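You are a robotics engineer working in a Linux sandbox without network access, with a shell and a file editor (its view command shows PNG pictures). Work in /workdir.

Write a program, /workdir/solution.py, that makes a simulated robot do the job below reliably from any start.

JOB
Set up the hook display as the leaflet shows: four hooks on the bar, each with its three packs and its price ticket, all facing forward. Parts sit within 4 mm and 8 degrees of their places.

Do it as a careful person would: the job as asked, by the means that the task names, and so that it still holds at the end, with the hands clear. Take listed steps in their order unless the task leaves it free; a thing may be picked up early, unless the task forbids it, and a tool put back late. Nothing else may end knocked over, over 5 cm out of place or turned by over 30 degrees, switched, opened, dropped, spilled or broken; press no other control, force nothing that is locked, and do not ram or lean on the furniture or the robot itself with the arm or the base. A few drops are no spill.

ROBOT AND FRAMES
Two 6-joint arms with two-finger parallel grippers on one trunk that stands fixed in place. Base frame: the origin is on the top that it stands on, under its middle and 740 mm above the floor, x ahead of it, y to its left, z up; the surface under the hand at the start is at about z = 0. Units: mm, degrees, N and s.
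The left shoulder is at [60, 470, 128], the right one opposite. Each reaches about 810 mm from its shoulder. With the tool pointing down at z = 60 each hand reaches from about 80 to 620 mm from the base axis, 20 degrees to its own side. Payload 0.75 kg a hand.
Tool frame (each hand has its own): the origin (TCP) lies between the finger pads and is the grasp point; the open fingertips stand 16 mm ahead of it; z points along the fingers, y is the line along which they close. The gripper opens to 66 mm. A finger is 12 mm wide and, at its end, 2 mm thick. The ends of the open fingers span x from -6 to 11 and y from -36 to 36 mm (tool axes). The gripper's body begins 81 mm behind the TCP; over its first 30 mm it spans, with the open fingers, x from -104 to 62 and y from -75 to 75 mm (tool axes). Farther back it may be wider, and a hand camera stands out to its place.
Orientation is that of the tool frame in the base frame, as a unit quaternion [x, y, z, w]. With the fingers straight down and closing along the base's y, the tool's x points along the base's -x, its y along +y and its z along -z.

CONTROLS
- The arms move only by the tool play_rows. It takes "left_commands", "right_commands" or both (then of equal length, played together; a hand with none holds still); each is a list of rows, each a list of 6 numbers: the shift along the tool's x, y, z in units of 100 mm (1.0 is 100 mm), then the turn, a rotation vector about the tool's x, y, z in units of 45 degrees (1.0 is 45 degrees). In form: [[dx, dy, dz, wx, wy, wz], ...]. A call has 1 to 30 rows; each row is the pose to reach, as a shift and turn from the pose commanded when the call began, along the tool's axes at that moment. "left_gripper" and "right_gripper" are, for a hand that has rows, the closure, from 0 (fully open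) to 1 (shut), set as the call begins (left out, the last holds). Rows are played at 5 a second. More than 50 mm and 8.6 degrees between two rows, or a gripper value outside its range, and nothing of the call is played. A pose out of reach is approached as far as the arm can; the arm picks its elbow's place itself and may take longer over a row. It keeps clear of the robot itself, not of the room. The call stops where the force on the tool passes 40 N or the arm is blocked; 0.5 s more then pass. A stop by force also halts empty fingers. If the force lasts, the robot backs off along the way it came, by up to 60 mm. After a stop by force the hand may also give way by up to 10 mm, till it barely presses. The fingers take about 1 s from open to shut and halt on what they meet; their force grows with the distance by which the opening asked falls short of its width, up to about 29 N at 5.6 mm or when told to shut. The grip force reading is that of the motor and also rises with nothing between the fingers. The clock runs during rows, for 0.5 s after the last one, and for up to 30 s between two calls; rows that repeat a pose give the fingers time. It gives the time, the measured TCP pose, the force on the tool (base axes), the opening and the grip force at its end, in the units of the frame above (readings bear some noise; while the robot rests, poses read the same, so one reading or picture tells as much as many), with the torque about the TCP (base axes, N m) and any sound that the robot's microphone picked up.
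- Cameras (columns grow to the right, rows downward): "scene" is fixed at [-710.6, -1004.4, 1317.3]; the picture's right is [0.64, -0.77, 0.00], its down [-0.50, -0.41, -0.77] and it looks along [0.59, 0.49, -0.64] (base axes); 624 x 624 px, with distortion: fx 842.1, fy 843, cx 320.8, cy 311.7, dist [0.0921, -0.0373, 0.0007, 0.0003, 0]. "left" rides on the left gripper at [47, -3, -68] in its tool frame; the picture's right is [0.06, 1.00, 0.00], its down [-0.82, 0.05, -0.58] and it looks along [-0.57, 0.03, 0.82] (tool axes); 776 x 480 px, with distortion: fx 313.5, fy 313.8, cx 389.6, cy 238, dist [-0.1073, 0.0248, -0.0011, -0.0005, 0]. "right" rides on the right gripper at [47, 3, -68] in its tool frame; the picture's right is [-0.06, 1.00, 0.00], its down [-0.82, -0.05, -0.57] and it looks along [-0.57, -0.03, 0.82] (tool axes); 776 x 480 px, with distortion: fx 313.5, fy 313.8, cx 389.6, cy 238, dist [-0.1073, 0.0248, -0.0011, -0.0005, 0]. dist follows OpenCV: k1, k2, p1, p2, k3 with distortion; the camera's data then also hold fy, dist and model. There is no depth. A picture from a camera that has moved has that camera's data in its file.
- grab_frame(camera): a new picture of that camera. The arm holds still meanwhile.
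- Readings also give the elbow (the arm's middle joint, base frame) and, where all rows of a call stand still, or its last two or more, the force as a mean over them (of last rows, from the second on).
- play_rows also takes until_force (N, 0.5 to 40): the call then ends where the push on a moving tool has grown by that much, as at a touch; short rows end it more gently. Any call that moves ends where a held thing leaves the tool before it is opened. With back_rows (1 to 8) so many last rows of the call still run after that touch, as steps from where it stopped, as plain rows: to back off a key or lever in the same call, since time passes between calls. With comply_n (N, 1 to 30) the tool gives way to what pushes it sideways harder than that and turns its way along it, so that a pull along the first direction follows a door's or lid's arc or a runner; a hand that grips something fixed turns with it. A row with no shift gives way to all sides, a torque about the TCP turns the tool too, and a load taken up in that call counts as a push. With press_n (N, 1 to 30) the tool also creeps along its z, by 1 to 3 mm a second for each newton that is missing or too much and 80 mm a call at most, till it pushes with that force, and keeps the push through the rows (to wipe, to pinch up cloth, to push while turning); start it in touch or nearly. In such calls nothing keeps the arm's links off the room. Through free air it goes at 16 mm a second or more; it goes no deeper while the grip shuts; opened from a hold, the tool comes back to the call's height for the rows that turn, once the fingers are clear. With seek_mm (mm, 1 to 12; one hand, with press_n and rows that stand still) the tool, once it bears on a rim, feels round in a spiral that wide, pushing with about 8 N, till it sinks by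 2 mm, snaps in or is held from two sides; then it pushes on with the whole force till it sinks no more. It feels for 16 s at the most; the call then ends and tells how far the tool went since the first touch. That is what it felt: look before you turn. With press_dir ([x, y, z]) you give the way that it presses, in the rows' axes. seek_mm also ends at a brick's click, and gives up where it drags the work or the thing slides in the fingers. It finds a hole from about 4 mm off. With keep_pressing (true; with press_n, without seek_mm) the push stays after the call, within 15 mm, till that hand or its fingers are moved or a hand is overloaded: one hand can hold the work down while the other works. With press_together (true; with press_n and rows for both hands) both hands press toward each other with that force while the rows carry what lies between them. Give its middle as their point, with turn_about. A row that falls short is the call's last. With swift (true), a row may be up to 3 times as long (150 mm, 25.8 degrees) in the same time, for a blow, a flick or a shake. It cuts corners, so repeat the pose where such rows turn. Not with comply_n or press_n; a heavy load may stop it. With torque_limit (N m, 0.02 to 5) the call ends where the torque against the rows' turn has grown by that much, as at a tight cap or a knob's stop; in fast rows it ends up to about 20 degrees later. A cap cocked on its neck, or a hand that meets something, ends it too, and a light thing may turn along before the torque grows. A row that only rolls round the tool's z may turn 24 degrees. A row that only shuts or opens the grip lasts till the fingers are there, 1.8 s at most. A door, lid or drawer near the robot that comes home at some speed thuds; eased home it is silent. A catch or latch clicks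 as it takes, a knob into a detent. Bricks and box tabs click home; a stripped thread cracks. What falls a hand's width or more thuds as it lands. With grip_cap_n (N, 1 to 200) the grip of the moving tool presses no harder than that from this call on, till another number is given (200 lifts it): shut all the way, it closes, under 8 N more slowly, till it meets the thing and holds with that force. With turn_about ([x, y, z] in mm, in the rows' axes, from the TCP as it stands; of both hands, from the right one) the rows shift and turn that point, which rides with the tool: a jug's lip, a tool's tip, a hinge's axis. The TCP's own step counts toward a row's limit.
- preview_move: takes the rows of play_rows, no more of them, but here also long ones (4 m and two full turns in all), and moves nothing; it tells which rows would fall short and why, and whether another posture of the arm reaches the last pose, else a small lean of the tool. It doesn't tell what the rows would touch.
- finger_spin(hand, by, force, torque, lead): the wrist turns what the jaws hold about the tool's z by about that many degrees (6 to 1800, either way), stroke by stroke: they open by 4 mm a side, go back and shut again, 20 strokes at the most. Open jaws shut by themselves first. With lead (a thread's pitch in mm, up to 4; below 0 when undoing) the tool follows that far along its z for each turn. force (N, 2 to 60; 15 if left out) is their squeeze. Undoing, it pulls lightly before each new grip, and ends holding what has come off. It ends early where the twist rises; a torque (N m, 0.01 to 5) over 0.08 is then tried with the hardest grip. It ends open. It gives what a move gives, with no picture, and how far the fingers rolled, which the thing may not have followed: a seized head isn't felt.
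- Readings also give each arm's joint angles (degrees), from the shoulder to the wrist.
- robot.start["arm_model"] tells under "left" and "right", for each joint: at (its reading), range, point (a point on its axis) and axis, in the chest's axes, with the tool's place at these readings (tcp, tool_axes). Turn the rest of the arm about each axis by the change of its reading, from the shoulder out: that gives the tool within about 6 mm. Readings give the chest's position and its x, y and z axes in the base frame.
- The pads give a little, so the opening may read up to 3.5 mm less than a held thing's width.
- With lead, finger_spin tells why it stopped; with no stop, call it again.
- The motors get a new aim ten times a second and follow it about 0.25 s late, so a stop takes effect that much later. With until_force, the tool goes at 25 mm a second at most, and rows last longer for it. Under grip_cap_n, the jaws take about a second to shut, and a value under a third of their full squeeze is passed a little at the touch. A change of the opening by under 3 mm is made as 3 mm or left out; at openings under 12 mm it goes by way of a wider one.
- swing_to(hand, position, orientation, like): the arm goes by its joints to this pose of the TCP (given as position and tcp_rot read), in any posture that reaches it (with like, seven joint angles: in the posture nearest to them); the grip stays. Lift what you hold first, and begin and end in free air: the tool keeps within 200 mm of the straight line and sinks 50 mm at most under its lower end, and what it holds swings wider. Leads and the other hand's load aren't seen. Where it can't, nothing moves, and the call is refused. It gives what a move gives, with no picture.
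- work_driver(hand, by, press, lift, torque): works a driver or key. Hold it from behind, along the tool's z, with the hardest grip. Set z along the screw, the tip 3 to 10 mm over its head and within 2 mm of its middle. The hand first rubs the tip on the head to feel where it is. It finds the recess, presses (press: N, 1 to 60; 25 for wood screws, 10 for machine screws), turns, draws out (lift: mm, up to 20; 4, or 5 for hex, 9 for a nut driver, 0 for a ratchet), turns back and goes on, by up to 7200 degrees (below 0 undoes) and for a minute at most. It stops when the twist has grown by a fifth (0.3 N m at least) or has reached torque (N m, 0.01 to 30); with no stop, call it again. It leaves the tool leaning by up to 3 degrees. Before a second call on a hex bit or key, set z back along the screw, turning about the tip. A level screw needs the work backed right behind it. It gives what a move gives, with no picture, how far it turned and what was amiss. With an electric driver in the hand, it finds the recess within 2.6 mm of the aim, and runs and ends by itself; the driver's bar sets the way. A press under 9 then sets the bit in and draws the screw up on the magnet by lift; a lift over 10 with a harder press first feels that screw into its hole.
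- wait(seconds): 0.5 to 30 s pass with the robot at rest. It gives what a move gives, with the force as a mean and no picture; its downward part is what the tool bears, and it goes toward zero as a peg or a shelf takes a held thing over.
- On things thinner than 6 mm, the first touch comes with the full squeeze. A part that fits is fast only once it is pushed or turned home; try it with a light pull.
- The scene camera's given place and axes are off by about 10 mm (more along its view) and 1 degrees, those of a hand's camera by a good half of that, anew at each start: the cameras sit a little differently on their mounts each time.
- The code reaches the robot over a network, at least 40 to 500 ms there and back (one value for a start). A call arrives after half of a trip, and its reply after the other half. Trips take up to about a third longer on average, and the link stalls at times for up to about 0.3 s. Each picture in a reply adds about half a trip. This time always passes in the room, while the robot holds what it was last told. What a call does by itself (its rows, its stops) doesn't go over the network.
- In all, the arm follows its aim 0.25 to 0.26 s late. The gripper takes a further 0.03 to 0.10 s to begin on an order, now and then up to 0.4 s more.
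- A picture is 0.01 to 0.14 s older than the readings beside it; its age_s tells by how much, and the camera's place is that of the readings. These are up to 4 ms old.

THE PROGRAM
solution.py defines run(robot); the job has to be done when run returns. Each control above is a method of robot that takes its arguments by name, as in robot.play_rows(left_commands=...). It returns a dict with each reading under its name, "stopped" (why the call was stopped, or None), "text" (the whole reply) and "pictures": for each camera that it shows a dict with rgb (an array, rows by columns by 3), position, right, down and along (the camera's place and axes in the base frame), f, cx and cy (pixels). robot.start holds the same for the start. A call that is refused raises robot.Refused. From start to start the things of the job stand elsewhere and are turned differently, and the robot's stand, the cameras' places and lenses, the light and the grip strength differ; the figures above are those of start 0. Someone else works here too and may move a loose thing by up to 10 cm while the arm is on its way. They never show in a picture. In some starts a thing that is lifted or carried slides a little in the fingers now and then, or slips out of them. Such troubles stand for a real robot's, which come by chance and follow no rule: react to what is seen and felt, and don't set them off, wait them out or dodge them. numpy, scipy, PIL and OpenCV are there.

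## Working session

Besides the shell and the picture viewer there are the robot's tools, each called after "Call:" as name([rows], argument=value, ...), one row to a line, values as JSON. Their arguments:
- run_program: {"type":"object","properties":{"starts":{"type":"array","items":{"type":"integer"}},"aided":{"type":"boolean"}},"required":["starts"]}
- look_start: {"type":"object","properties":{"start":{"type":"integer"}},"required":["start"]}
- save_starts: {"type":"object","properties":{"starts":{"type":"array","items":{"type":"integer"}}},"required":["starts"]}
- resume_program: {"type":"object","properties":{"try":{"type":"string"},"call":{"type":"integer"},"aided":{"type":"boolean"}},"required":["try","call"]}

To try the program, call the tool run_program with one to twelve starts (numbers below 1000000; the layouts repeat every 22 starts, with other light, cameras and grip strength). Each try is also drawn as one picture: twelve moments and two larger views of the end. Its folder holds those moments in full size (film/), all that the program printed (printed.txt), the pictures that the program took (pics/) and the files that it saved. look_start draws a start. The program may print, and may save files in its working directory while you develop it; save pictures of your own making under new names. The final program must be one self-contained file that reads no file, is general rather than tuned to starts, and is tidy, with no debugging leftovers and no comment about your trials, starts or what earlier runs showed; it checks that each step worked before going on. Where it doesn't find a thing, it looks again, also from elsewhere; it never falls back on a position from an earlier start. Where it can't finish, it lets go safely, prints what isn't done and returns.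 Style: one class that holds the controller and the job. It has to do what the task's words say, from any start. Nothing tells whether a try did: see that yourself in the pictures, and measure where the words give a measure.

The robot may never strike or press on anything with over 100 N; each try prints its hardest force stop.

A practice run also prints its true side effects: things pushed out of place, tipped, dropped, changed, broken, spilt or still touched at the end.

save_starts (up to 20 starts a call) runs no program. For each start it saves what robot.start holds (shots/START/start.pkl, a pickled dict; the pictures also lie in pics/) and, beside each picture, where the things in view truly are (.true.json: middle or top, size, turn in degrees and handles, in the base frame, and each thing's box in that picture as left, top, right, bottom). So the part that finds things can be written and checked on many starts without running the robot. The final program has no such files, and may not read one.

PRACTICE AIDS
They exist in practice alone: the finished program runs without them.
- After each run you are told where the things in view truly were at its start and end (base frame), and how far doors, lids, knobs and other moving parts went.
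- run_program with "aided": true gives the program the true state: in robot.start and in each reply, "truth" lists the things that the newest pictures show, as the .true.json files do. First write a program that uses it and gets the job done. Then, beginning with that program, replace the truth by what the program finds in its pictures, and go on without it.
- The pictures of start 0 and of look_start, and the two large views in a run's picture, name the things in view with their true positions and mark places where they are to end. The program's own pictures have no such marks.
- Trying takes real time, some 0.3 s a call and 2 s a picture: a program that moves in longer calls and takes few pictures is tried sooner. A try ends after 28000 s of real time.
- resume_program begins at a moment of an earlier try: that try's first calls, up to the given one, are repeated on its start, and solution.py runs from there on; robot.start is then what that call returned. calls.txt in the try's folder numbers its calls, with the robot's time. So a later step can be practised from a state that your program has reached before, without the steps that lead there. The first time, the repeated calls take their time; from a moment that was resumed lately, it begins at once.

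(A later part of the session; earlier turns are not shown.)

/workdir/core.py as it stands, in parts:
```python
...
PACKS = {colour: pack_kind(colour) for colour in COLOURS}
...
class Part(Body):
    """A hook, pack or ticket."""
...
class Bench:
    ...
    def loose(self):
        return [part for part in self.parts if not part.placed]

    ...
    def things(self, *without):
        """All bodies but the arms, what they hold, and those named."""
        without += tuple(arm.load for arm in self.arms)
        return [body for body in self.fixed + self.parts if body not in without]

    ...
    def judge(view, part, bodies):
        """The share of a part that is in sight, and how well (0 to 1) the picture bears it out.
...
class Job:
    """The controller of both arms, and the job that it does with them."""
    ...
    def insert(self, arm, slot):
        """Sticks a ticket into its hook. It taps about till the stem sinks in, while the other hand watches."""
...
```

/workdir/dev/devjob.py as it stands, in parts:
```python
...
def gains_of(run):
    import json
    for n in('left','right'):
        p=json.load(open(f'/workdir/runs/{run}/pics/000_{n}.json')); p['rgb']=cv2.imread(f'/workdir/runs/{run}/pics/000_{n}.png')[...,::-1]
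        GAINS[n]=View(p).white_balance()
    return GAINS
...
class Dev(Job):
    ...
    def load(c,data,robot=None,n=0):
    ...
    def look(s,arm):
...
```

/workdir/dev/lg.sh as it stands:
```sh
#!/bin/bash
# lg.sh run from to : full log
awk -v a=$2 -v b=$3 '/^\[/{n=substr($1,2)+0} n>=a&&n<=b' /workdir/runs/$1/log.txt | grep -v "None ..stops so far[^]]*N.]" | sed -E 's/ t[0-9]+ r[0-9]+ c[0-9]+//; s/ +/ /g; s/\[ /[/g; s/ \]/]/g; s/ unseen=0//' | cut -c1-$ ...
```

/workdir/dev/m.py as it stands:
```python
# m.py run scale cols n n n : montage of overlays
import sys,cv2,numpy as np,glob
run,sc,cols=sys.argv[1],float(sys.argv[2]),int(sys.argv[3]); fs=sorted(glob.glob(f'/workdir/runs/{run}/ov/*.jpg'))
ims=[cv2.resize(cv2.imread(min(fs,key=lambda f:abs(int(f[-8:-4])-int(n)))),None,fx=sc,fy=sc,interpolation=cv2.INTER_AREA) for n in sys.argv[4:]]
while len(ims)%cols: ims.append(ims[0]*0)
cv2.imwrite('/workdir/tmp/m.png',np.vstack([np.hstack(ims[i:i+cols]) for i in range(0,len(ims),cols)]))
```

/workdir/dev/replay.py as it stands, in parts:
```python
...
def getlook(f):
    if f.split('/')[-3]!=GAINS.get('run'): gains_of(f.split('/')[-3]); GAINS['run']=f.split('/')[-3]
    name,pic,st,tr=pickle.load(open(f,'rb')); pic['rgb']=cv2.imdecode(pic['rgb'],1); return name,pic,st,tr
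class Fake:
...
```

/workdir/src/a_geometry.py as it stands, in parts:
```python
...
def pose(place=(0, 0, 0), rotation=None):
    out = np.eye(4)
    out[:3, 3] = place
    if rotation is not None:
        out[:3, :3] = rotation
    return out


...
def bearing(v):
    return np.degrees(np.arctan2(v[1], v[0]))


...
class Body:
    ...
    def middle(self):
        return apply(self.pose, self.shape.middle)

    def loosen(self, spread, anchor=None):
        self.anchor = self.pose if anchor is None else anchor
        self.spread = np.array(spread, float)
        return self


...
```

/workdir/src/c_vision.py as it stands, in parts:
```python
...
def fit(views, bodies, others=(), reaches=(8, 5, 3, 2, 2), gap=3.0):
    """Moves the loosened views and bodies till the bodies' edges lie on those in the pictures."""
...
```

```bash
cd /workdir && for r in 028_start3 029_start3 030_start3; do echo == $r; cat runs/$r/printed.txt | cut -c1-200; done; python dev/m.py 029_start3 0.8 2 121 140
```

```text
== 028_start3
[[ 25.4 162.6  10.7]
 [-48.4 210.   23.1]
 [-57.7 215.9  29. ]] [-24.1  66.8  37.5 -37.5  96.8 102.1]
[ 0.8 -0.5 -0. ] [476.2 151.6  27.8] [6.3, -3.8, -0.2]
0 [ 3.9 -8.9  6.3] [-8.9, 2.6, -0.3] 16.0 9.0
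1 [ 11.2 -14.9   7.8] [-12.9, 2.1, 0.1] 16.0 4.0
2 [ 18.8 -20.8   6.4] [-9.2, 1.3, 0.4] 15.6 -5.0
3 [ 24.4 -24.4  25.5] [-12.9, 1.9, 3.7] 15.6 -8.0
4 [ 24.5 -24.   15.1] [-2.2, -1.6, 1.6] 16.0 -8.0
5 [ 22.4 -22.4   4.1] [2.1, -1.3, -0.2] 16.0 -6.0
6 [ 25.8 -24.5  21. ] [-11.6, 4.0, 3.0] 15.6 -9.0
7 [ 22.5 -24.   -0.4] [5.6, -2.2, 2.9] 15.6 -6.0
8 [ 23.8 -24.8  14.6] [-8.4, 4.1, 3.1] 15.6 -8.0
9 [ 23.2 -24.7  -0.6] [6.9, -2.2, 4.2] 15.6 -6.0
10 [ 23.7 -26.7  13.9] [-3.2, 1.1, 3.2] 15.6 -7.0
11 [ 23.  -28.5   6.7] [-0.5, -0.6, 1.5] 15.6 -6.0
12 [ 21.  -27.4  -0.4] [2.5, -1.2, 0.4] 15.6 -5.0
13 [ 23.7 -31.3  16.2] [-7.9, 4.5, 3.0] 15.6 -7.0
| true display hook [452.0, 145.0, 45.0] yaw -128.0 tilt 8 [[ 47.2 134.3  28.5]
 [-21.1 188.7  43.2]
 [-29.7 195.4  49.4]]
== 029_start3
11 [ -0.1 177.7  28.7] [-8.4, 1.6, 0.7] 15.6
12 [  1.8 176.   27.6] [8.0, -4.5, -2.5] 15.6
13 [  9.8 176.5  28. ] [-8.9, 2.8, -0.2] 15.6
14 [  9.8 174.8  29.3] [-8.2, 2.8, -1.1] 15.6
15 [  9.6 173.   28.6] [-3.5, -0.1, -1.0] 15.6
16 [  9.4 170.4  28.1] [-1.0, 0.1, -1.1] 15.6
17 [  9.3 169.3  26.6] [-7.0, 1.1, -1.8] 15.6
the left arm is not where it was sent
| true display hook [490.0, 154.0, 32.0] yaw -105.0 tilt 12 [[ 93.4 158.4  12.3]
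 [ 10.4 180.9  33.6]
 [  0.4 183.4  40.6]]
== 030_start3
11 [ -0.5 177.8  28. ] [-1.5, -0.8, 1.3] [0.03, 0.01, -0.01] [-20.5  68.3  33.9 -42.   88.1  89. ] [-0.3 -0.1  0.   0.  -0.1  0. ] [2.2 0.  7.1]
12 [  3.5 175.3  26.2] [1.7, -1.8, -1.4] [0.05, -0.01, -0.04] [-20.3  68.2  34.3 -42.   86.8  88. ] [-0.1  0.  -0.3 -0.3  0.3  0.1] [ 4.1 -2.7 20. ]
13 [  9.9 175.8  28. ] [1.3, -0.5, -1.2] [-0.03, 0.04, -0.15] [-19.7  68.1  34.1 -42.3  86.1  87.3] [-0.4  0.1 -0.  -0.2 -0.  -0.1] [ 5.5 -2.5 20. ]
14 [  9.7 172.9  23.7] [5.4, -2.7, 0.1] [0.08, -0.07, -0.12] [-19.7  68.1  35.2 -42.7  84.9  87. ] [ 0.1 -0.  -0.9 -0.   0.2 -0.7] [ 6.4 -0.7 21.2]
15 [  9.6 171.9  25. ] [-10.5, 2.8, -5.1] [-0.05, -0.3, -0.1] [-19.7  68.1  35.2 -42.7  84.9  86. ] [ 0.5 -0.1 -0.7 -0.3 -0.8 -0.5] [16.8  2.8 34.5]
16 [  9.5 169.5  25.6] [-5.2, 0.7, -2.3] [-0.04, 0.04, -0.4] [-19.9  67.9  35.3 -42.7  84.6  85.5] [ 1.1 -0.1 -0.5 -0.5 -1.5 -0.8] [21.8  7.2 34.2]
17 [  9.6 168.1  26.6] [-12.7, 3.6, -4.6] [-0.05, -0.13, -0.37] [-19.8  67.3  36.3 -42.7  83.8  84.8] [ 1.5  0.2 -1.1 -0.7 -1.8 -0.8] [26.5  9.8 33.9]
the left arm is not where it was sent
18 [  9.5 166.8  27.1] [-28.5, 8.1, -1.7] [0.02, -0.29, -0.37] [-19.8  67.1  36.8 -42.8  83.5  84.1] [ 2.   0.2 -1.1 -0.8 -2.5 -0.8] [ 4.4 -0.2 17.7]
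t: 349.4
left_position: [541.0, 153.4, 27.9]
left_tcp_rot: [0.692, 0.624, -0.336, 0.14]
left_contact_force: [-28.5, 8.1, -1.7]
left_wrist_torque: [0.02, -0.29, -0.37]
left_gripper_width: 15.6
left_gri
```

View /workdir/tmp/m.png

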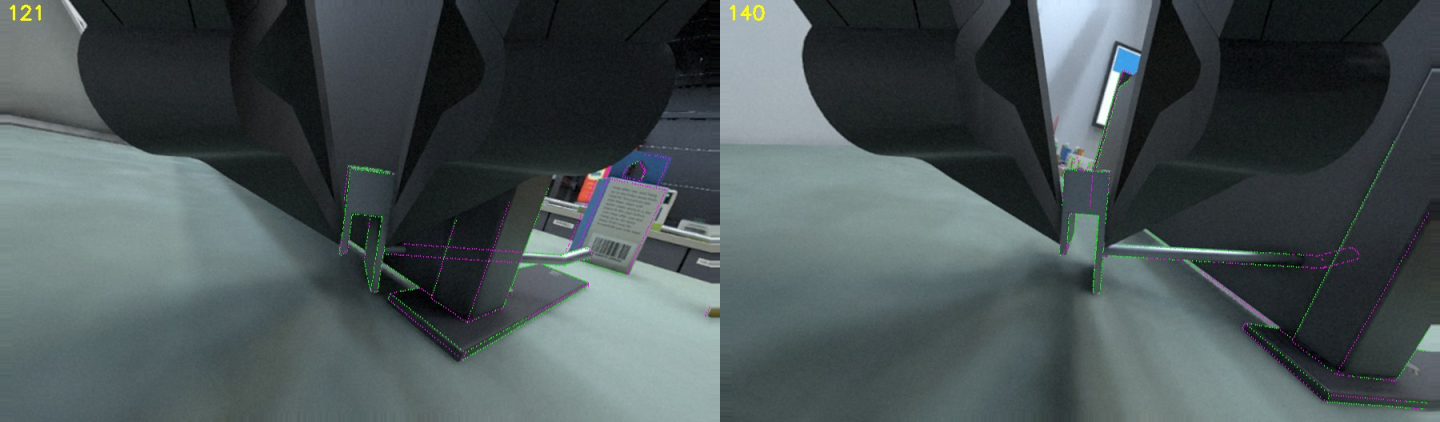

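```bash
cd /workdir && cat > tmp/x1.py <<'E'
import sys; sys.path.insert(0,'dev'); sys.path.insert(0,'tmp')
from w2 import *
for f in sys.argv[1:]:
    s=Dev.load(f); B=s.bench
    for p in B.loose():
        if 0<(p.middle-B.origin)[0]<120 and abs((p.middle-B.origin)[1])<250:
            print(f,p.kind,p.pose[:3,3]-B.origin,bearing(p.pose[:3,0]),p.nearest,p.searches,p.allowance,len(p.grips))
    print([ (n,b.pose[:3,3]-B.origin) for n,b in B.fixtures.items()])
    for a in s.arms: print(a.name,a.upper,a.fore,a.hand,a.limits.T,a.errors.value[:9])
E
python tmp/x1.py runs/035_start81/st/0058.pkl runs/035_start81/st/0143.pkl runs/035_start103/st/0107.pkl runs/035_start103/st/0147.pkl; python - <<'E'
import pickle
d=pickle.load(open('/workdir/shots/15/start.pkl','rb')); print(d['arm_model']['right'])
E
```

```text
runs/035_start81/st/0058.pkl red pack [ 87.6 206.2 101.3] -71.81946936956226 511.17846534266494 0 0 0
runs/035_start81/st/0058.pkl yellow pack [ 32.7 -40.9  24.1] -5.843158339309678 363.1436009946315 6 6 72
[('rail', array([ 50.1, 385.1,   0.3])), ('rack', array([   5.1, -365.3,    0.2])), ('leaflet', array([  86.4, -411.3,    1. ]))]
left 305.85405016118386 300.0349479643997 199.75447429281783 [[-164.   -81.7   15.  -164.    14.  -164. ]
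 [ 164.    78.2  155.7  164.   115.   164. ]] [ 0.6  0.1 -0.2 -2.1  1.6  0.5 -0.1 -0.1 -0. ]
right 305.88350723764097 300.0377809543325 199.7421087302325 [[-164.   -81.7   15.  -164.    14.  -164. ]
 [ 164.    78.2  155.7  164.   115.   164. ]] [-0.2 -0.2 -0.1  0.5  1.3 -1.  -0.1 -0.   0. ]
runs/035_start81/st/0143.pkl red pack [ 87.6 206.2 101.3] -71.81946936956226 511.17846534266494 0 0 0
runs/035_start81/st/0143.pkl yellow pack [ 32.7 -40.9  24.1] -5.843158339309678 363.1436009946315 6 6 72
[('rail', array([ 50.1, 385.1,   0.3])), ('rack', array([   5.1, -365.3,    0.2])), ('leaflet', array([  86.5, -411.9,    1. ]))]
left 305.85405016118386 300.0349479643997 199.75447429281783 [[-164.   -81.7   15.  -164.    14.  -164. ]
 [ 164.    78.2  155.7  164.   115.   164. ]] [ 0.6  0.   0.1 -2.   1.6  0.5 -0.1 -0.3  0.1]
right 305.88350723764097 300.0377809543325 199.7421087302325 [[-164.   -81.7   15.  -164.    14.  -164. ]
 [ 164.    78.2  155.7  164.   115.   164. ]] [-0.2 -0.2 -0.1  0.5  1.3 -1.1 -0.  -0.   0.1]
runs/035_start103/st/0107.pkl yellow pack [36.8 21.7 81.4] 0.266607297442238 349.41554157434905 5 0 59
runs/035_start103/st/0107.pkl red pack [ 87.6 205.7 100.8] -71.35041098973082 216.44439475341434 0 0 0
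[('rail', array([ 50.7, 385.4,   0.2])), ('rack', array([   5.5, -365.7,    0. ])), ('leaflet', array([  85.6, -410.1,    0.3]))]
left 305.8218108637774 300.08922006629956 199.75132039613655 [[-164.   -81.7   15.  -164.    14.  -164. ]
 [ 164.    78.2  155.7  164.   115.   164. ]] [ 0.5  0.2 -0.6 -2.   1.7  0.3 -0.   0.   0. ]
right 305.8831639695131 300.0018166611662 199.74336034021255 [[-164.   -81.7   15.  -164.    14.  -164. ]
 [ 164.    78.2  155.7  164.   115.   164. ]] [-0.2 -0.3 -0.4  0.5  1.4 -1.1 -0.   0.   0.1]
runs/035_start103/st/0147.pkl red pack [ 88.4 204.9 125.3] -70.95085126954775 154.3818778779555 0 0 0
runs/035_start103/st/0147.pkl yellow pack [31.5 22.7 81.6] -0.8387550837859336 391.0397674344908 1 0 9
[('rail', array([ 50.7, 385.4,   0.2])), ('rack', array([   5.5, -365.7,    0. ])), ('leaflet', array([  86.2, -410.7,    0.4]))]
left 305.8218108637774 300.08922006629956 199.75132039613655 [[-164.   -81.7   15.  -164.    14.  -164. ]
 [ 164.    78.2  155.7  164.   115.   164. ]] [ 0.5  0.2 -0.6 -2.   1.8  0.3 -0.  -0.   0. ]
right 305.8831639695131 300.0018166611662 199.74336034021255 [[-164.   -81.7   15.  -164.    14.  -164. ]
 [ 164.    78.2  155.7  164.   115.   164. ]] [-0.1 -0.2 -0.4  0.4  1.4 -1.  -0.1  0.1  0.2]
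{'at': [49.21, 1.15, 0.0, 73.13, 0.04, 106.97, 49.0], 'range': [[-175.0, 175.0], [-104.0, 70.0], [0.0, 0.0], [2.0, 178.0], [-175.0, 175.0], [-105.0, 126.0], [-175.0, 175.0]], 'point': [[60.0, -470.0, -48.0], [60.0, -470.0, 0.0], [60.0, -470.0, 0.0], [102.8, -420.4, 298.8], [228.6, -274.6, 353.0], [291.5, -201.7, 380.1], [289.9, -203.4, 275.3]], 'axis': [[0.0, 0.0, 1.0], [-0.7572, 0.6532, 0.0], [0.0, 0.0, 0.0], [-0.7572, 0.6532, 0.0], [0.6288, 0.7288, 0.2709], [-0.7573, 0.6531, 0.0008], [-0.0148, -0.016, -0.9998]], 'slides': [False, False, False, False, False, False, False], 'tcp': [288.6, -204.9, 180.4], 'tool_axes': [[-0.9999, -0.003, 0.014], [-0.0032, 0.9999, -0.016], [-0.014, -0.016, -0.9998]]}
```

```bash
cd /workdir && (python tmp/w2.py runs/035_start81/st/0143.pkl > tmp/a.txt & python tmp/w2.py runs/035_start103/st/0107.pkl > tmp/b.txt; wait; cat tmp/a.txt tmp/b.txt)
```

```text
yellow pack [ 32.7 -40.9  24.1] -5.843158339309678 [array([ 0.,  0., 25.]), array([0., 0., 0.])]
left 0 0 1.1619658470153809
right 2412 331 9.413314580917358
-2.3 2 35 [ 0.  14.5 11.9] [-5.2  5.6 -6.4] [-8.5 -3.1  4.3] 
   ([29, 73, 24, 48, 95, -70], 5.2, [('fing', 'gSTAND', 1.3), ('fing', 'side1', 1.3), ('hand', 'gSTAND', 3.6), ('hand', 'side1', 3.4)]) 
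   ([29, 72, 22, 48, 97, -67], 6.3, [('fing', 'gSTAND', 1.3), ('fing', 'side1', 1.3), ('hand', 'gSTAND', 3.6), ('hand', 'side1', 3.4)]) 
   ([27, 75, 17, 48, 100, -67], 1.5, [('wrist', 'fleaflet', 2.5), ('cuff', 'fleaflet', 7.9)])
-2.5 2 35 [ 0.  11.  16.2] [-5.1  5.3 -6.8] [-8.6 -2.9  4.3] 
   ([29, 72, 25, 45, 95, -69], 5.8, [('fing', 'gSTAND', 0.9), ('fing', 'side1', 0.9), ('hand', 'gSTAND', 3.6), ('hand', 'side1', 1.7)]) 
   ([29, 71, 22, 46, 97, -66], 6.9, [('fing', 'gSTAND', 0.9), ('fing', 'side1', 0.9), ('hand', 'gSTAND', 3.6), ('hand', 'side1', 1.7)]) 
   ([28, 75, 17, 45, 100, -66], 2.1, [])
yellow pack [36.8 21.7 81.4] 0.266607297442238 [array([ 0.,  0., 25.]), array([0., 0., 0.])]
left 1746 388 7.574052572250366
0.2 2 32 [ 0.  15.  19.4] [-5.3 -7.9 -3.1] [ 8.5 -4.8 -2.1] 
   ([-29, 74, 24, -69, 90, 86], 4.2, [('fing', 'gSTAND', 7.0), ('fing', 'side1', 7.0), ('hand', 'gSTAND', 3.4), ('hand', 'side1', 3.4), ('cuff', 'sred pack', 4.8)]) 
   ([-29, 73, 22, -70, 91, 83], 5.5, [('fing', 'gSTAND', 7.0), ('fing', 'side1', 7.0), ('hand', 'gSTAND', 3.4), ('hand', 'side1', 3.4)]) 
   ([-27, 75, 21, -69, 94, 85], 3.2, [('hand', 'sred pack', 4.5)])
-0.1 2 32 [ 0.  15.  17.9] [-5.3 -8.  -2.7] [ 8.5 -4.9 -2.1] 
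   ([-29, 74, 26, -71, 90, 88], 4.1, [('fing', 'gSTAND', 6.9), ('fing', 'side1', 6.9), ('hand', 'gSTAND', 3.1), ('hand', 'side1', 3.1), ('cuff', 'sred pack', 3.9)]) 
   ([-29, 73, 24, -71, 91, 84], 5.6, [('fing', 'gSTAND', 6.9), ('fing', 'side1', 6.9), ('hand', 'gSTAND', 3.1), ('hand', 'side1', 3.1)]) 
   ([-26, 75, 22, -71, 93, 86], 3.2, [('hand', 'sred pack', 3.5)])
right 1386 258 6.187940359115601
-2.5 2 50 [  0.  -13.9  24.9] [-4.6  8.  -3.7] [-6.5 -0.2  7.6] 
   ([30, 72, 24, 67, 86, -39], 6.2, [('fing', 'gSTAND', 4.2), ('fing', 'side1', 4.2), ('hand', 'gSTAND', 3.1), ('hand', 'side1', 3.1), ('cuff', 'gSTAND', 6.2), ('fore', 'gSTAND', 2.6)]) 
   ([30, 71, 21, 67, 88, -36], 6.4, [('fing', 'gSTAND', 4.2), ('fing', 'side1', 4.2), ('hand', 'gSTAND', 7.2), ('hand', 'side1', 7.2), ('cuff', 'gSTAND', 7.1), ('fore', 'gSTAND', 2.5)]) 
   ([27, 72, 23, 67, 90, -38], 6.3, [('wrist', 'fleaflet', 4.0), ('cuff', 'fleaflet', 7.2)])
-2.8 2 51 [  0.  -15.   23.7] [-4.4  8.1 -3.9] [-6.3  0.3  7.8] 
   ([30, 69, 29, 67, 84, -38], 8.7, [('fing', 'gSTAND', 4.1), ('fing', 'side1', 4.1), ('hand', 'gSTAND', 2.9), ('hand', 'side1', 3.1), ('cuff', 'gSTAND', 2.4), ('fore', 'gSTAND', 2.3)]) 
   ([30, 68, 26, 66, 86, -35], 9.9, [('fing', 'gSTAND', 4.1), ('fing', 'side1', 4.1), ('hand', 'gSTAND', 3.2), ('hand', 'side1', 3.2), ('cuff', 'gSTAND', 3.4), ('fore', 'gSTAND', 2.3)]) 
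   ([27, 69, 28, 66, 87, -38], 9.3, [])
```

```bash
cd /workdir && grep -B3 -E "^ +[+-] yellow" runs/035_start81/log.txt | grep -E "look|yellow" | cut -c1-110; cat dev/see.py; python dev/see.py 035_start81 470 0 50 6
```

```text
[12 t33 r56 c16] look left 5.8s loc=1 [ 0.5 -3.2  0.9  0.1  0.  -0.1] unseen=986
     + yellow pack [300.5 504.2  57.1] rest=0 yaw=121
     + yellow pack [ 139.1 -329.2   57.7] rest=0 yaw=24
     + yellow ticket [ 490.6 -345.2   13.9] rest=None yaw=-163
[17 t52 r86 c27] look right 4.5s loc=1 [ 1.2 -0.9 -0.6  0.2  0.3 -0.2] unseen=617
[19 t59 r95 c30] look right 2.5s loc=1 [ 1.6 -4.3 -3.4  0.2 -0.1  0.6] unseen=540
     + yellow ticket [ 468.9 -339.8   27.2] rest=1 yaw=0
     - yellow ticket [ 489.5 -346.5   17.2]
[33 t99 r145 c42] look right 0.1s loc=0  unseen=234
[36 t105 r150 c43] look left 0.8s loc=1 [-1.8  1.5  1.1  0.3  0.   0.2] unseen=187
     + yellow pack [464.1 -24.7  25.6] rest=2 yaw=-3
# see.py run x y z [n]: crops of the nearest looks at a point
from devjob import *
from replay import *
run=sys.argv[1]; p=np.array(sys.argv[2:5],float); n=int(sys.argv[5]) if len(sys.argv)>5 else 6
lo,hi=(map(int,sys.argv[6:8]) if len(sys.argv)>7 else (0,9999))
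out=[]
for f in looks(run):
    if not lo<=int(f[-8:-4])<=hi: continue
    name,pic,st,tr=getlook(f); s=Dev.load(st)
    if s.bench is None: continue
    arm=s.arms[name=='right']; s.robot=Fake(); s.robot.pic=pic; v=Job.photograph(s,arm); v.pose=arm.tool@arm.mount
    if Bench.coverage(v,p[None],[])[0]>0:
        d=np.linalg.norm(p-v.eye); c=v.project(p)[0]; w=int(110*v.f/d)
        im=cv2.getRectSubPix(np.clip(255*(v.rgb[:,:,::-1]/255.)**(1/1.5),0,255).astype(np.uint8),(2*w,int(1.5*w)),tuple(map(float,c)))
        im=cv2.resize(im,(520,390),interpolation=cv2.INTER_CUBIC); cv2.putText(im,f[-8:-4],(5,20),0,.7,(0,255,255),2); out.append((d,im))
cv2.imwrite('tmp/m.jpg',grid([i for d,i in sorted(out,key=lambda o:o[0])[:n]],3))
```

View /workdir/tmp/m.jpg

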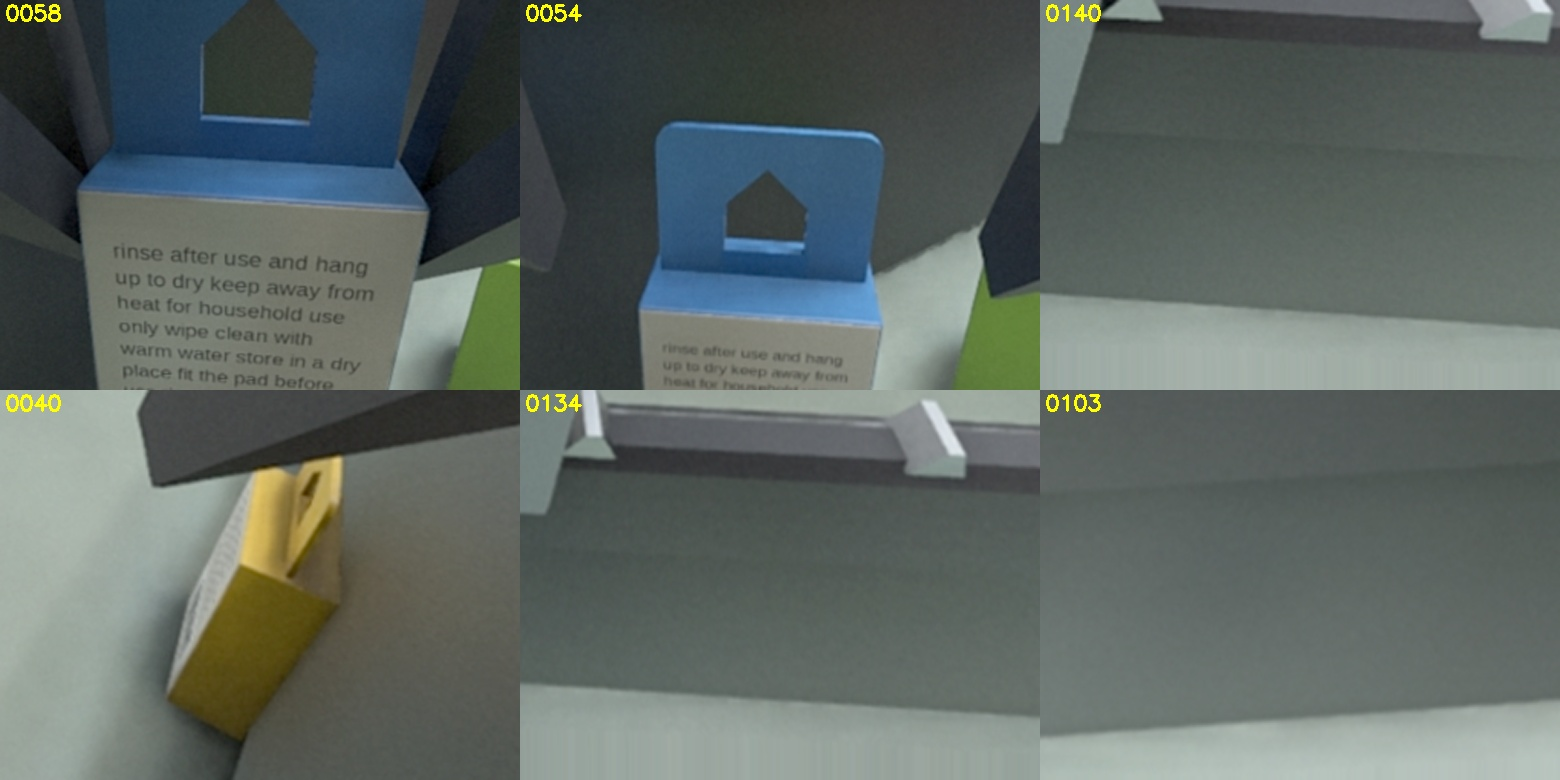

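```bash
cd /workdir && dev/lg.sh 035_start81 33 49; ls runs/035_start81/ov | head -24 | tr '\n' ' '; python dev/m.py 035_start81 0.9 2 36 38 40 42
```

```text
[33] look right 0.1s loc=0 unseen=234
[36] look left 0.8s loc=1 [-1.8 1.5 1.1 0.3 0. 0.2] unseen=187
 + red pack [520.5 194.8 67.8] rest=0 yaw=-85
 + yellow pack [464.1 -24.7 25.6] rest=2 yaw=-3
[38] look left 0.4s loc=1 [-0.7 0.2 -0.1 -0.1 -0.1 -0.] unseen=159
[40] look left 0.3s loc=1 [4.5 -0. 4.6 -0.1 0.8 -0.1] unseen=124
[43] look right 0.4s loc=1 [1.1 -2. 1.9 0.2 0.5 0.1] unseen=116
[46] look right 0.3s loc=1 [-0.3 1.9 1.9 -0.4 0. 0.] unseen=81
[49] look right 0.4s loc=1 [0.4 -1.1 1.2 0.1 -0. -0.] unseen=28
[49] MOVE left blue pack [386.8 74.7 61.8] -> [230.8 197.6 91.7] cost 3.3 approach [-0.5 0. -0.9] closing [-0. -1. -0.] plan 136.0s
0012.jpg 0015.jpg 0017.jpg 0019.jpg 0023.jpg 0027.jpg 0030.jpg 0033.jpg 0036.jpg 0038.jpg 0040.jpg 0043.jpg 0046.jpg 0049.jpg 0052.jpg 0054.jpg 0058.jpg 0061.jpg 0066.jpg 0071.jpg 0073.jpg 0077.jpg 0080.jpg 0085.jpg 
```

View /workdir/tmp/m.png

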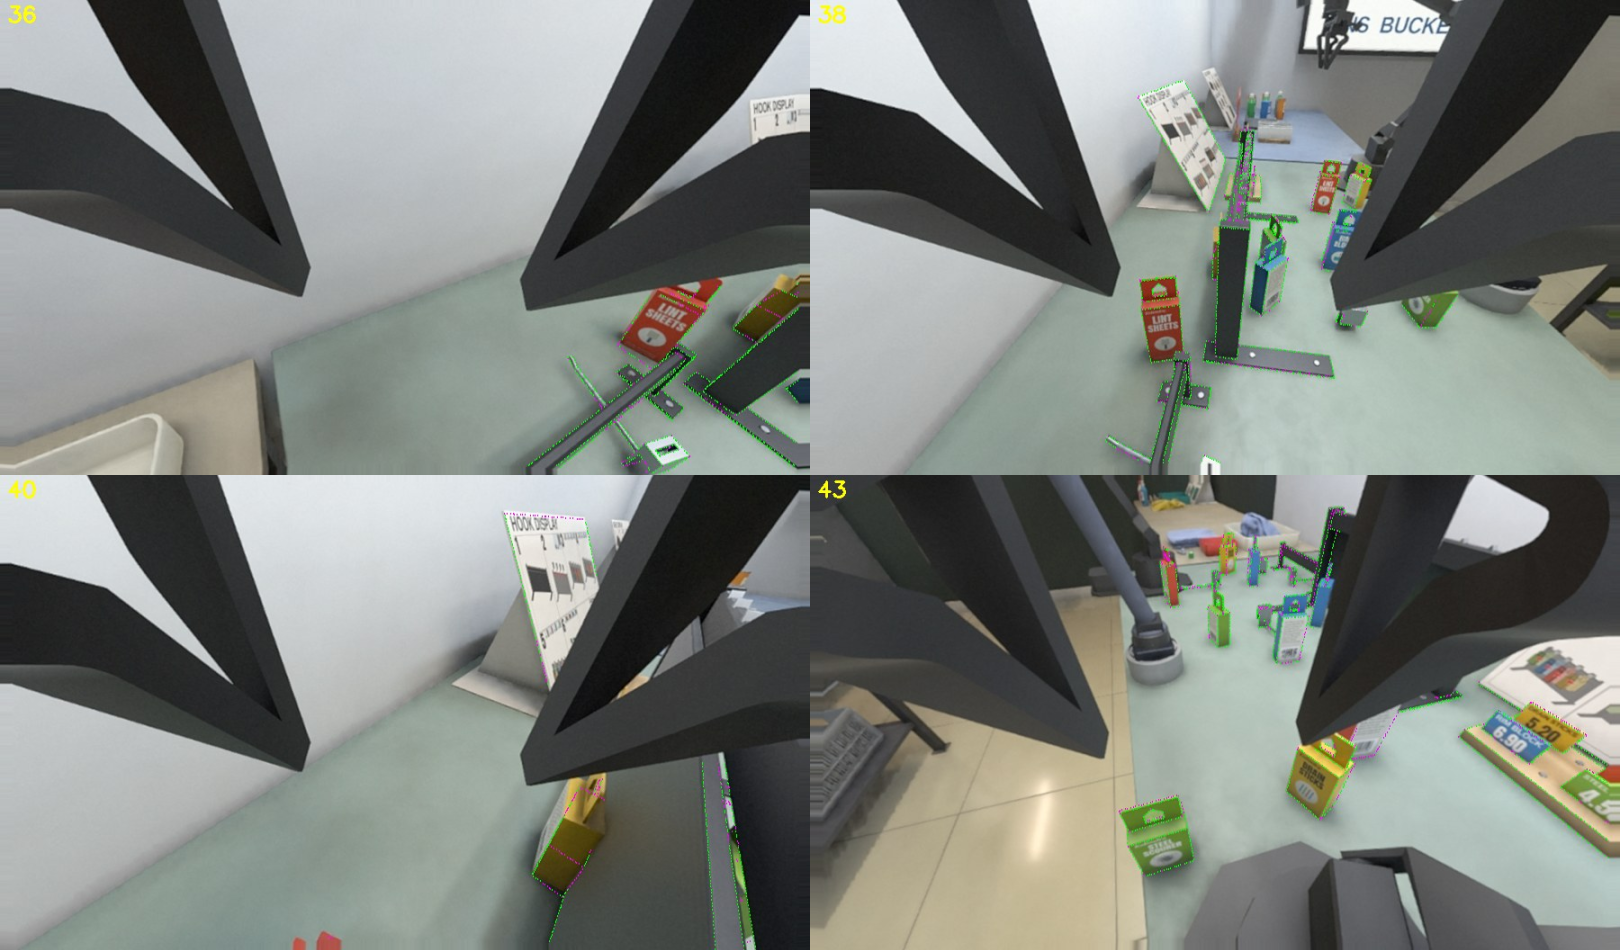

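```bash
cd /workdir && cat dev/replay.py; cat > tmp/x2.py <<'E'
import sys; sys.path.insert(0,'dev')
from devjob import *
from replay import *
run='035_start81'; gains_of(run)
s1=Dev.load(f'runs/{run}/st/0058.pkl'); bad=[p for p in s1.bench.parts if p.kind is PACKS['yellow'] and p.middle[0]>450][0]
for n in (36,38,40):
    name,pic,st,tr=getlook(f'runs/{run}/st/look{n:04d}.pkl'); s=Dev.load(st); B=s.bench
    arm=s.arms[name=='right']; s.robot=Fake(); s.robot.pic=pic; v=Job.look(s,arm)
    bodies=[b for b in B.things() if not(isinstance(b,Part) and b.kind is bad.kind and b.middle[0]>450)]
    good=Part(bad.kind,pose(B.origin+(36,22,81.7))).loosen([3,3,1,1,1,3]); fit([v],[good],bodies,(5,3,2,2))
    cur=[p for p in B.parts if p not in bodies][0]
    print(n,'bad',np.round(B.judge(v,cur,bodies),2).tolist(),cur.doubt_left,'good',np.round(B.judge(v,good,bodies),2).tolist(),good.pose[:3,3]-B.origin)
E
python tmp/x2.py; sed -n 1,260p src/c_vision.py
```

```text
# replay.py run [from] [to] [-v] [-o]: runs the perception on saved looks in sequence
from devjob import *
import glob,json,re
def looks(run): return sorted(glob.glob(f'runs/{run}/st/look*.pkl'))
def getlook(f):
    if f.split('/')[-3]!=GAINS.get('run'): gains_of(f.split('/')[-3]); GAINS['run']=f.split('/')[-3]
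    name,pic,st,tr=pickle.load(open(f,'rb')); pic['rgb']=cv2.imdecode(pic['rgb'],1); return name,pic,st,tr
class Fake:
    n=0;t=0;last={}
    def grab_frame(s,camera): return {'pictures':{camera:s.pic}}
def truth0(run):
    s=int(run.split('start')[1])%22
    return pickle.load(open(f'shots/{s}/start.pkl','rb')),[t for t in json.load(open(f'shots/{s}/pics/000_scene.true.json'))]
def alltruth(run):
    T=[]
    for f in looks(run):
        for t in pickle.load(open(f,'rb'))[3] or []:
            if not any(np.linalg.norm(np.subtract(t['centre'],u['centre']))<3 for u in T): T.append(t)
    return T
NAMES={'scourer pack':'green pack','rim block pack':'blue pack','lint sheet pack':'red pack','display hook':'hook'}
def compare(B,T,all=False):
    g=[t for t in T if t['name']=='green price ticket']
    off=np.array([g[0]['centre'][0]+23,g[0]['centre'][1]+413,0])-B.origin
    for p in B.parts:
        t=min(T,key=lambda t:np.linalg.norm(t['centre']-p.middle-off)); d=p.middle+off-t['centre']; y=wrap(bearing(p.pose[:3,0])-90-t['yaw'])
        if p.kind.colour=='yellow' and np.linalg.norm(d)>20: bad=p.unsure
        else: bad=np.linalg.norm(d[:2])>5 or abs(d[2])>6 or (abs(y)>5 and p.pose[2,2]>.9) or p.unsure or p.pose[2,2]<.997
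        if bad or all: print('  ',p.kind,p.middle,'rest',B.rest_of(p),'front %.1f near %.0f doubt %.2f'%(p.front,p.nearest,p.doubt_left),'|',t['name'],d,round(y),t.get('tilt'))
def replay(run,a=0,b=99999,verbose=False,ov=False):
    j=None; t0=time.process_time(); done=None;k=0
    for f in looks(run):
        n=int(f[-8:-4])
        if not a<=n<=b: continue
        name,pic,st,tr=getlook(f); s=Dev.load(st,None,n)
        if s.bench is None: last=(name,pic); continue
        if j is None:
            j=s; j.robot=Fake(); j.f=sys.stdout if verbose else open(os.devnull,'w'); j.t0=time.time()
            if a==0: j.bench=Bench(j.bench.origin,j.arms,j.dice)
        for x,y in zip(j.arms,s.arms): x.read,x.width=y.read,y.width
        j.robot.pic=pic; j.robot.n=n; j.robot.last={'pictures':{name:pic}}; k+=1
        arm=j.arms[name=='right']
        if ov or verbose:
            j.photograph=lambda arm:Job.photograph(j,arm); os.chdir('tmp'); os.makedirs('ov',exist_ok=True); j.look(arm); os.chdir('..')
        else: j.photograph=lambda arm:Job.photograph(j,arm); Job.look(j,arm)
        if done is None and not j.bench.missing() and not any(p.unsure for p in j.bench.parts): done=k
    print(run,'looks',k,'done after',done,'cpu %.0f'%(time.process_time()-t0),'missing',list(map(str,j.bench.missing())))
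    return j
if __name__=='__main__':
    A=[x for x in sys.argv[1:] if x[0]!='-']
    j=replay(A[0],*map(int,A[1:]),verbose='-v' in sys.argv)
    compare(j.bench,alltruth(A[0]),'-a' in sys.argv)
    print('  ',[(n,b.pose[:2,3]-j.bench.origin[:2],round(bearing(b.pose[:3,0]),1).item(),j.bench.leeway[n][:2]) for n,b in j.bench.fixtures.items()])


# ------------------------------------------------------------------------------------- pictures

class View:
    """A picture without distortion, turned upright, and the pose of the camera that took it."""

    maps = {}
    numbers = itertools.count()

    def __init__(self, picture, gains=1):
        height, width = picture['rgb'].shape[:2]
        self.size = np.array([int(width * 1.16), int(height * 1.1)])
        self.f = picture['f']
        self.centre = (self.size - 1) / 2
        key = (picture['f'], picture['cx'], picture['cy'])
        if key not in View.maps:
            lens = np.array([[self.f, 0, picture['cx']], [0, picture.get('fy', self.f), picture['cy']], [0, 0, 1]])
            plain = np.array([[-self.f, 0, self.centre[0]], [0, -self.f, self.centre[1]], [0, 0, 1]])
            u, v = cv2.initUndistortRectifyMap(lens, np.array(picture.get('dist', np.zeros(5)), float),
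                                               None, plain, tuple(self.size), cv2.CV_32FC1)
            View.maps[key] = u, v, (u > 2) & (u < width - 3) & (v > 2) & (v < height - 3)
        u, v, self.valid = View.maps[key]
        self.rgb = cv2.remap(np.ascontiguousarray(picture['rgb']), u, v, cv2.INTER_CUBIC,
                             borderMode=cv2.BORDER_REPLICATE)
        self.smooth = cv2.GaussianBlur(self.rgb * np.float32(gains), (0, 0), 0.8)
        self.pose = camera_pose(picture)
        self.pivot = np.zeros(3)
        self.anchor, self.spread = self.pose, None
        self.riders = []  # (shape, pose in the camera's frame) of what moves with the camera
        self.number, self.located = next(View.numbers), False
        self._ridges = {}
        hue, saturation, value = cv2.split(cv2.cvtColor(self.smooth / 255, cv2.COLOR_RGB2HSV))
        coloured = self.valid & (saturation * value > 0.075)
        self.tint = {colour: coloured & (abs(wrap(hue - middle)) < span) & (saturation > least)
                     for colour, (middle, span, _, least) in HUES.items()}
        self.paint = {colour: tint & (saturation > HUES[colour][2]) for colour, tint in self.tint.items()}

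    loosen = Body.loosen

    def white_balance(self):
        """The gains for red, green and blue that would give the table in this picture its true colour."""
        pixels = self.project(np.mgrid[50:600:10, -500:500:10, :1].reshape(3, -1).T)[0]
        columns, rows = pixels[self.read(self.valid, pixels) > 0].astype(int).T
        colours = self.smooth[rows, columns] + 0.01
        gains = TABLE_COLOUR * colours[:, 1:2] / colours
        plausible = (abs(gains - 1) < 0.2).all(1) & (colours[:, 1] > 65)
        return np.median(gains[plausible], axis=0) if plausible.sum() > 100 else np.ones(3)

    def gradients(self, image):
        """Twice the direction of the edge at each pixel, as cosine and sine, and its strength."""
        gx, gy = (cv2.Sobel(image, -1, *d, scale=0.125) for d in ((1, 0), (0, 1)))
        total = np.ones((1, 3), np.float32)
        c, s = cv2.transform(gx * gx - gy * gy, total), cv2.transform(2 * gx * gy, total)
        energy = cv2.magnitude(c, s) + 1e-6
        floor = (2.0 + 0.022 * cv2.transform(image, total / 3)) ** 2
        return c / energy, s / energy, energy / (energy + floor)

    def ridges(self, shrink):
        """For eight directions, a shrunk map of how near an edge of that direction is."""
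        if shrink not in self._ridges:
            base = 2 if shrink > 2 else 1
            image = self.smooth if base == 1 else cv2.resize(self.smooth, None, fx=0.5, fy=0.5,
                                                             interpolation=cv2.INTER_AREA)
            c, s, strength = self.gradients(image)
            width = shrink // base
            maps = []
            for a in np.arange(8) * np.pi / 4:
                agree = np.maximum(c * math.cos(a) + s * math.sin(a) - 0.6, 0) * 2.5
                spread = cv2.dilate(strength * agree, np.ones((width | 1,) * 2, np.uint8))
                small = cv2.resize(spread, tuple(self.size // shrink), interpolation=cv2.INTER_AREA)
                small = cv2.GaussianBlur(small, (0, 0), 0.7)
                small -= 0.7 * cv2.blur(small, (11, 11))
                maps.append(cv2.copyMakeBorder(small, 1, 1, 1, 1, cv2.BORDER_CONSTANT))
            self._ridges[shrink] = np.array(maps)
        return self._ridges[shrink]

    def ridge_score(self, pixels, normals, shrink):
        """How well pixels with these normals lie on edges."""
        maps = self.ridges(shrink)
        high, wide = maps.shape[1:]
        direction = np.rint(np.arctan2(normals[..., 1], normals[..., 0]) * (8 / np.pi)).astype(np.int32) % 8
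        u = np.clip((pixels[..., 0] + 0.5) / shrink + 1, 0, wide - 1).astype(np.int32)
        v = np.clip((pixels[..., 1] + 0.5) / shrink + 1, 0, high - 1).astype(np.int32)
        return maps.ravel()[(direction * high + v) * wide + u]

    @property
    def eye(self):
        return self.pose[:3, 3]

    def project(self, points):
        """Pixels and depths of points."""
        local = (points - self.eye) @ self.pose[:3, :3]
        depth = local[..., 2]
        return local[..., :2] / np.maximum(depth, 1)[..., None] * self.f + self.centre, depth

    def rays(self, pixels):
        flat = (np.asarray(pixels, float) - self.centre) / self.f
        return np.concatenate([flat, np.ones(flat.shape[:-1] + (1,))], -1) @ self.pose[:3, :3].T

    def on_level(self, pixels, z):
        rays = self.rays(pixels)
        return self.eye + rays * ((z - self.eye[2]) / np.minimum(rays[..., 2:], -1e-3))

    def surfaced(self, body):
        """The pose of a body, moved along the line of sight if it would else be sunk in the table."""
        away = body.middle - self.eye
        return shifted(body.pose, away / min(away[2], -30) * max(-lowest([(body.shape, body.pose)]), 0))

    def read(self, image, pixels, outside=0):
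        """The values of an image at the nearest pixels."""
        at = np.rint(np.clip(pixels, -1, self.size)).astype(int)
        inside = ((at >= 0) & (at < self.size)).all(-1)
        at = np.clip(at, 0, self.size - 1)
        return np.where(inside, image[at[..., 1], at[..., 0]], outside)

    def hidden(self, points, bodies, own=None):
        """Which points lie behind the bodies or behind what rides with the camera."""
        hidden = np.zeros(len(points), bool)
        rays = points - self.eye
        length = np.linalg.norm(rays, axis=1)
        rays = rays / length[:, None]
        placed = [(b.shape, b.pose, -0.15 if b is own else 0.4) for b in bodies]
        placed += [(shape, self.pose @ at, 0.8) for shape, at in self.riders]
        for shape, at, margin in placed:
            to = apply(at, shape.middle) - self.eye
            ahead = np.clip(rays @ to, 0, length)
            near = ~hidden & (to @ to - 2 * ahead * (rays @ to) + ahead ** 2 < (shape.radius + 1) ** 2)
            if near.any():
                back = inverse(at)
                hidden[near] = shape.hides(apply(back, self.eye), apply(back, points[near]), margin)
        return hidden

    def edges(self, body, others=(), gap=3.0):
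        """Indices of a body's edge samples in sight, about a gap of pixels apart, and which of
        them lie on its outline."""
        shape = body.shape
        eye = apply(inverse(body.pose), self.eye)
        index = np.flatnonzero(shape.real)
        to_eye = eye - shape.points[index]
        facing = np.einsum('nkj,nj->nk', shape.sides[index], to_eye) > 0
        outline = facing[:, 0] != facing[:, 1]
        keep = np.where(shape.rounded[index], outline, facing.any(1))
        index, outline = index[keep], outline[keep]
        points = apply(body.pose, shape.points[index])
        pixels, depth = self.project(points)
        ahead = self.project(points + shape.along[index] @ body.pose[:3, :3].T * shape.spacing)[0]
        keep = ((depth > 15) & (self.read(self.valid, pixels) > 0)
                & (shape.rank[index] * gap < np.linalg.norm(ahead - pixels, axis=1)))
        index, outline, points = index[keep], outline[keep], points[keep]
        keep = ~self.hidden(points, [body] + [b for b in others if b is not body], body)
        return index[keep], outline[keep]

    def trace(self, body, index):
        """Points, pixels and outward picture normals of edge samples."""
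        shape, rotation = body.shape, body.pose[:3, :3]
        points = apply(body.pose, shape.points[index])
        across = np.cross(points - self.eye, shape.along[index] @ rotation.T)
        across *= np.where((across * (shape.sides[index].sum(1) @ rotation.T)).sum(1) < 0, -1, 1)[:, None]
        return points, self.project(points)[0], unit(across @ self.pose[:3, :2])

    def rim(self, body, others=(), gap=3.0):
        """The same for the samples in sight on a body's outline."""
        index, outline = self.edges(body, others, gap)
        return self.trace(body, index[outline])

    def search(self, pixels, normals, reach):
        """Offset along each normal to the likeliest edge within reach, and that edge's strength."""
        half = int(np.ceil(reach)) + 2
        steps = np.arange(-half, half + 1)
        line = pixels[:, None] + normals[:, None] * steps[:, None]
        along = np.c_[normals[:, 1], -normals[:, 0]][:, None] * 1.3
        strips = [cv2.remap(self.smooth, (line + k * along).astype(np.float32), None, cv2.INTER_LINEAR,
                            borderMode=cv2.BORDER_REPLICATE) for k in (-1, 0, 1)]
        mean = sum(strips) / 3
        across = np.linalg.norm(mean[:, 2:] - mean[:, :-2], axis=2) / 2
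        askew = np.linalg.norm(strips[2] - strips[0], axis=2)[:, 1:-1] / 2.6
        slope = np.maximum(across - askew, 0) / (2.0 + 0.022 * mean[:, 1:-1].mean(2))
        peak = (across[:, 1:-1] >= across[:, :-2]) & (across[:, 1:-1] > across[:, 2:])
        strength = slope[:, 1:-1] ** 2 / (1 + slope[:, 1:-1] ** 2) * peak
        best = (strength * (1 + 0.1 * np.log1p(slope[:, 1:-1]))
                * np.exp(-(steps[2:-2] / reach) ** 2)).argmax(1)
        rows = np.arange(len(pixels))
        before, top, after = (across[rows, best + k] for k in range(3))
        fine = np.clip((before - after) / np.minimum(2 * (before - 2 * top + after), -1e-6), -0.5, 0.5)
        return steps[2:-2][best] + fine, strength[rows, best]

    def agreement(self, body, others):
        """The samples in sight on a body's outline, and how surely (0 to 1) each lies on an edge."""
        points, pixels, normals = self.rim(body, others)
        if not len(pixels):
            return points, np.zeros(0)
        offset, strength = self.search(pixels, normals, 2.0)
        return points, (abs(offset) < 1.5) * np.minimum(strength / 0.5, 1)

    def support(self, body, others=()):
        """The share of a body's outline that lies on edges, and how many samples are in sight."""
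        found = self.agreement(body, others)[1]
        return found.sum() / max(len(found), 1), len(found)

    def sees(self, body, points, normals, others, grazing=0.15):
        """Which points on a body's surface face the camera, which are in sight, and their pixels."""
        eye = apply(inverse(body.pose), self.eye)
        facing = (unit(eye - points) * normals).sum(1) > grazing
        facing[facing] = ~body.shape.hides(eye, points[facing], -0.15)
        points = apply(body.pose, points)
        pixels, depth = self.project(points)
        seen = facing & (depth > 15) & (self.read(self.valid, pixels) > 0)
        seen[seen] = ~self.hidden(points[seen], [b for b in others if b is not body])
        return facing, seen, pixels

    def rate(self, kind, poses, shrink, paint):
        """How well the edges, and a blurred mask of its colour, show a part at each of many poses."""
        shape, index = kind.shape, kind.sample
        local = (inverse(self.pose) @ poses)[:, :3].astype(np.float32)
        eyes = -np.einsum('nji,nj->ni', local[:, :, :3], local[:, :, 3])

        def facing(points, normals):
            return eyes @ normals.T.astype(np.float32) > (points * normals).sum(1)

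        def placed(vectors, weight, n, m):
            return (local @ np.c_[vectors, np.full(len(vectors), weight)].T.astype(np.float32))[n, :, m]

        one, other = (facing(shape.points[index], shape.sides[index, k]) for k in (0, 1))
        n, m = np.nonzero(np.where(shape.rounded[index], one != other, one | other))
        points, along = placed(shape.points[index], 1, n, m), placed(shape.along[index], 0, n, m)
        flat = points[:, :2] / np.maximum(points[:, 2:], 1)
        normals = (along[:, :2] - flat * along[:, 2:])[:, ::-1] * np.float32([1, -1])
        found = self.ridge_score(flat * self.f + self.centre, normals, shrink)
        score = np.bincount(n, found * np.minimum(np.hypot(*normals.T), 1), len(poses)) / len(n) * len(poses)
        if paint is not None:
            plain = np.flatnonzero(~kind.printed)[::4]
            n, m = np.nonzero(facing(kind.skin[plain], kind.normals[plain]))
            points = placed(kind.skin[plain], 1, n, m)
            found = self.read(paint, points[:, :2] / np.maximum(points[:, 2:], 1) * self.f + self.centre)
            score += 0.5 * np.bincount(n, found, len(poses)) / (np.bincount(n, None, len(poses)) + 2)
        return score

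    def guesses(self, kind, pixels, rests, paint, dice, count=4000):
        """The few poses, best first, in which a part that rests in one of these ways on the table
        and covers some of these pixels matches the picture best."""
        def spun(poses, degrees):
            out = poses.copy()
            out[:, :3, :3] = Rotation.from_rotvec(degrees, degrees=True).as_matrix() @ poses[:, :3, :3]
            out[:, :3, 3] += (poses[:, :3, :3] - out[:, :3, :3]) @ kind.shape.middle
            return out

        poses = spun(rests[dice.integers(len(rests), size=count)], np.outer(dice.uniform(0, 360, count), Z))
        marks = kind.skin[~kind.printed] if kind.colour else kind.shape.points[kind.shape.real]
        marks = np.einsum('nij,nj->ni', poses[:, :3, :3], dice.choice(marks, count)) + poses[:, :3, 3]
        poses[:, :3, 3] += self.on_level(dice.choice(pixels, count), marks[:, 2:]) - marks
        scale = np.median((poses[:, :3, 3] - self.eye) @ self.pose[:3, 2]) / self.f
        tumbling = len(rests) > 10
        ends = np.c_[[kind.shape.low, kind.shape.high], [1, 1]]
        for shrink, blur in ((8, 7), (8, 4), (4, 3), (4, 2), (2, 0)):
            order = np.argsort(-self.rate(kind, poses, shrink, paint))[:300]
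            spots = (poses[order] @ ends.T).reshape(len(order), -1)
            leaders = []
            for k in range(len(order)):
                if (np.linalg.norm(spots[leaders] - spots[k], axis=1) > (blur or 5) * 1.5 * scale).all():Traceback (most recent call last):
  File "/workdir/tmp/x2.py", line 8, in <module>
    arm=s.arms[name=='right']; s.robot=Fake(); s.robot.pic=pic; v=Job.look(s,arm)
                                                                  ~~~~~~~~^^^^^^^
  File "/workdir/core.py", line 2061, in look
    view = self.photograph(arm)
  File "/workdir/dev/devjob.py", line 87, in photograph
    v=Job.photograph(s,arm); pic=dict(s.robot.last['pictures'][arm.name])
                                      ~~~~~~~~~~~~^^^^^^^^^^^^
KeyError: 'pictures'
```

```bash
cd /workdir && sed -i 's/v=Job.look(s,arm)/s.photograph=lambda a:Job.photograph(s,a); v=Job.look(s,arm)/' tmp/x2.py && python tmp/x2.py
```

```text
36 bad [0.92, 0.8] 1.0 good [0.77, 0.95] [32.5 22.7 81.4]
38 bad [0.12, 0.83] 1.0 good [0.3, 0.9] [33.6 22.2 81.6]
40 bad [0.98, 0.66] 0.4463668465614319 good [0.98, 0.62] [35.9 20.2 81.9]
```

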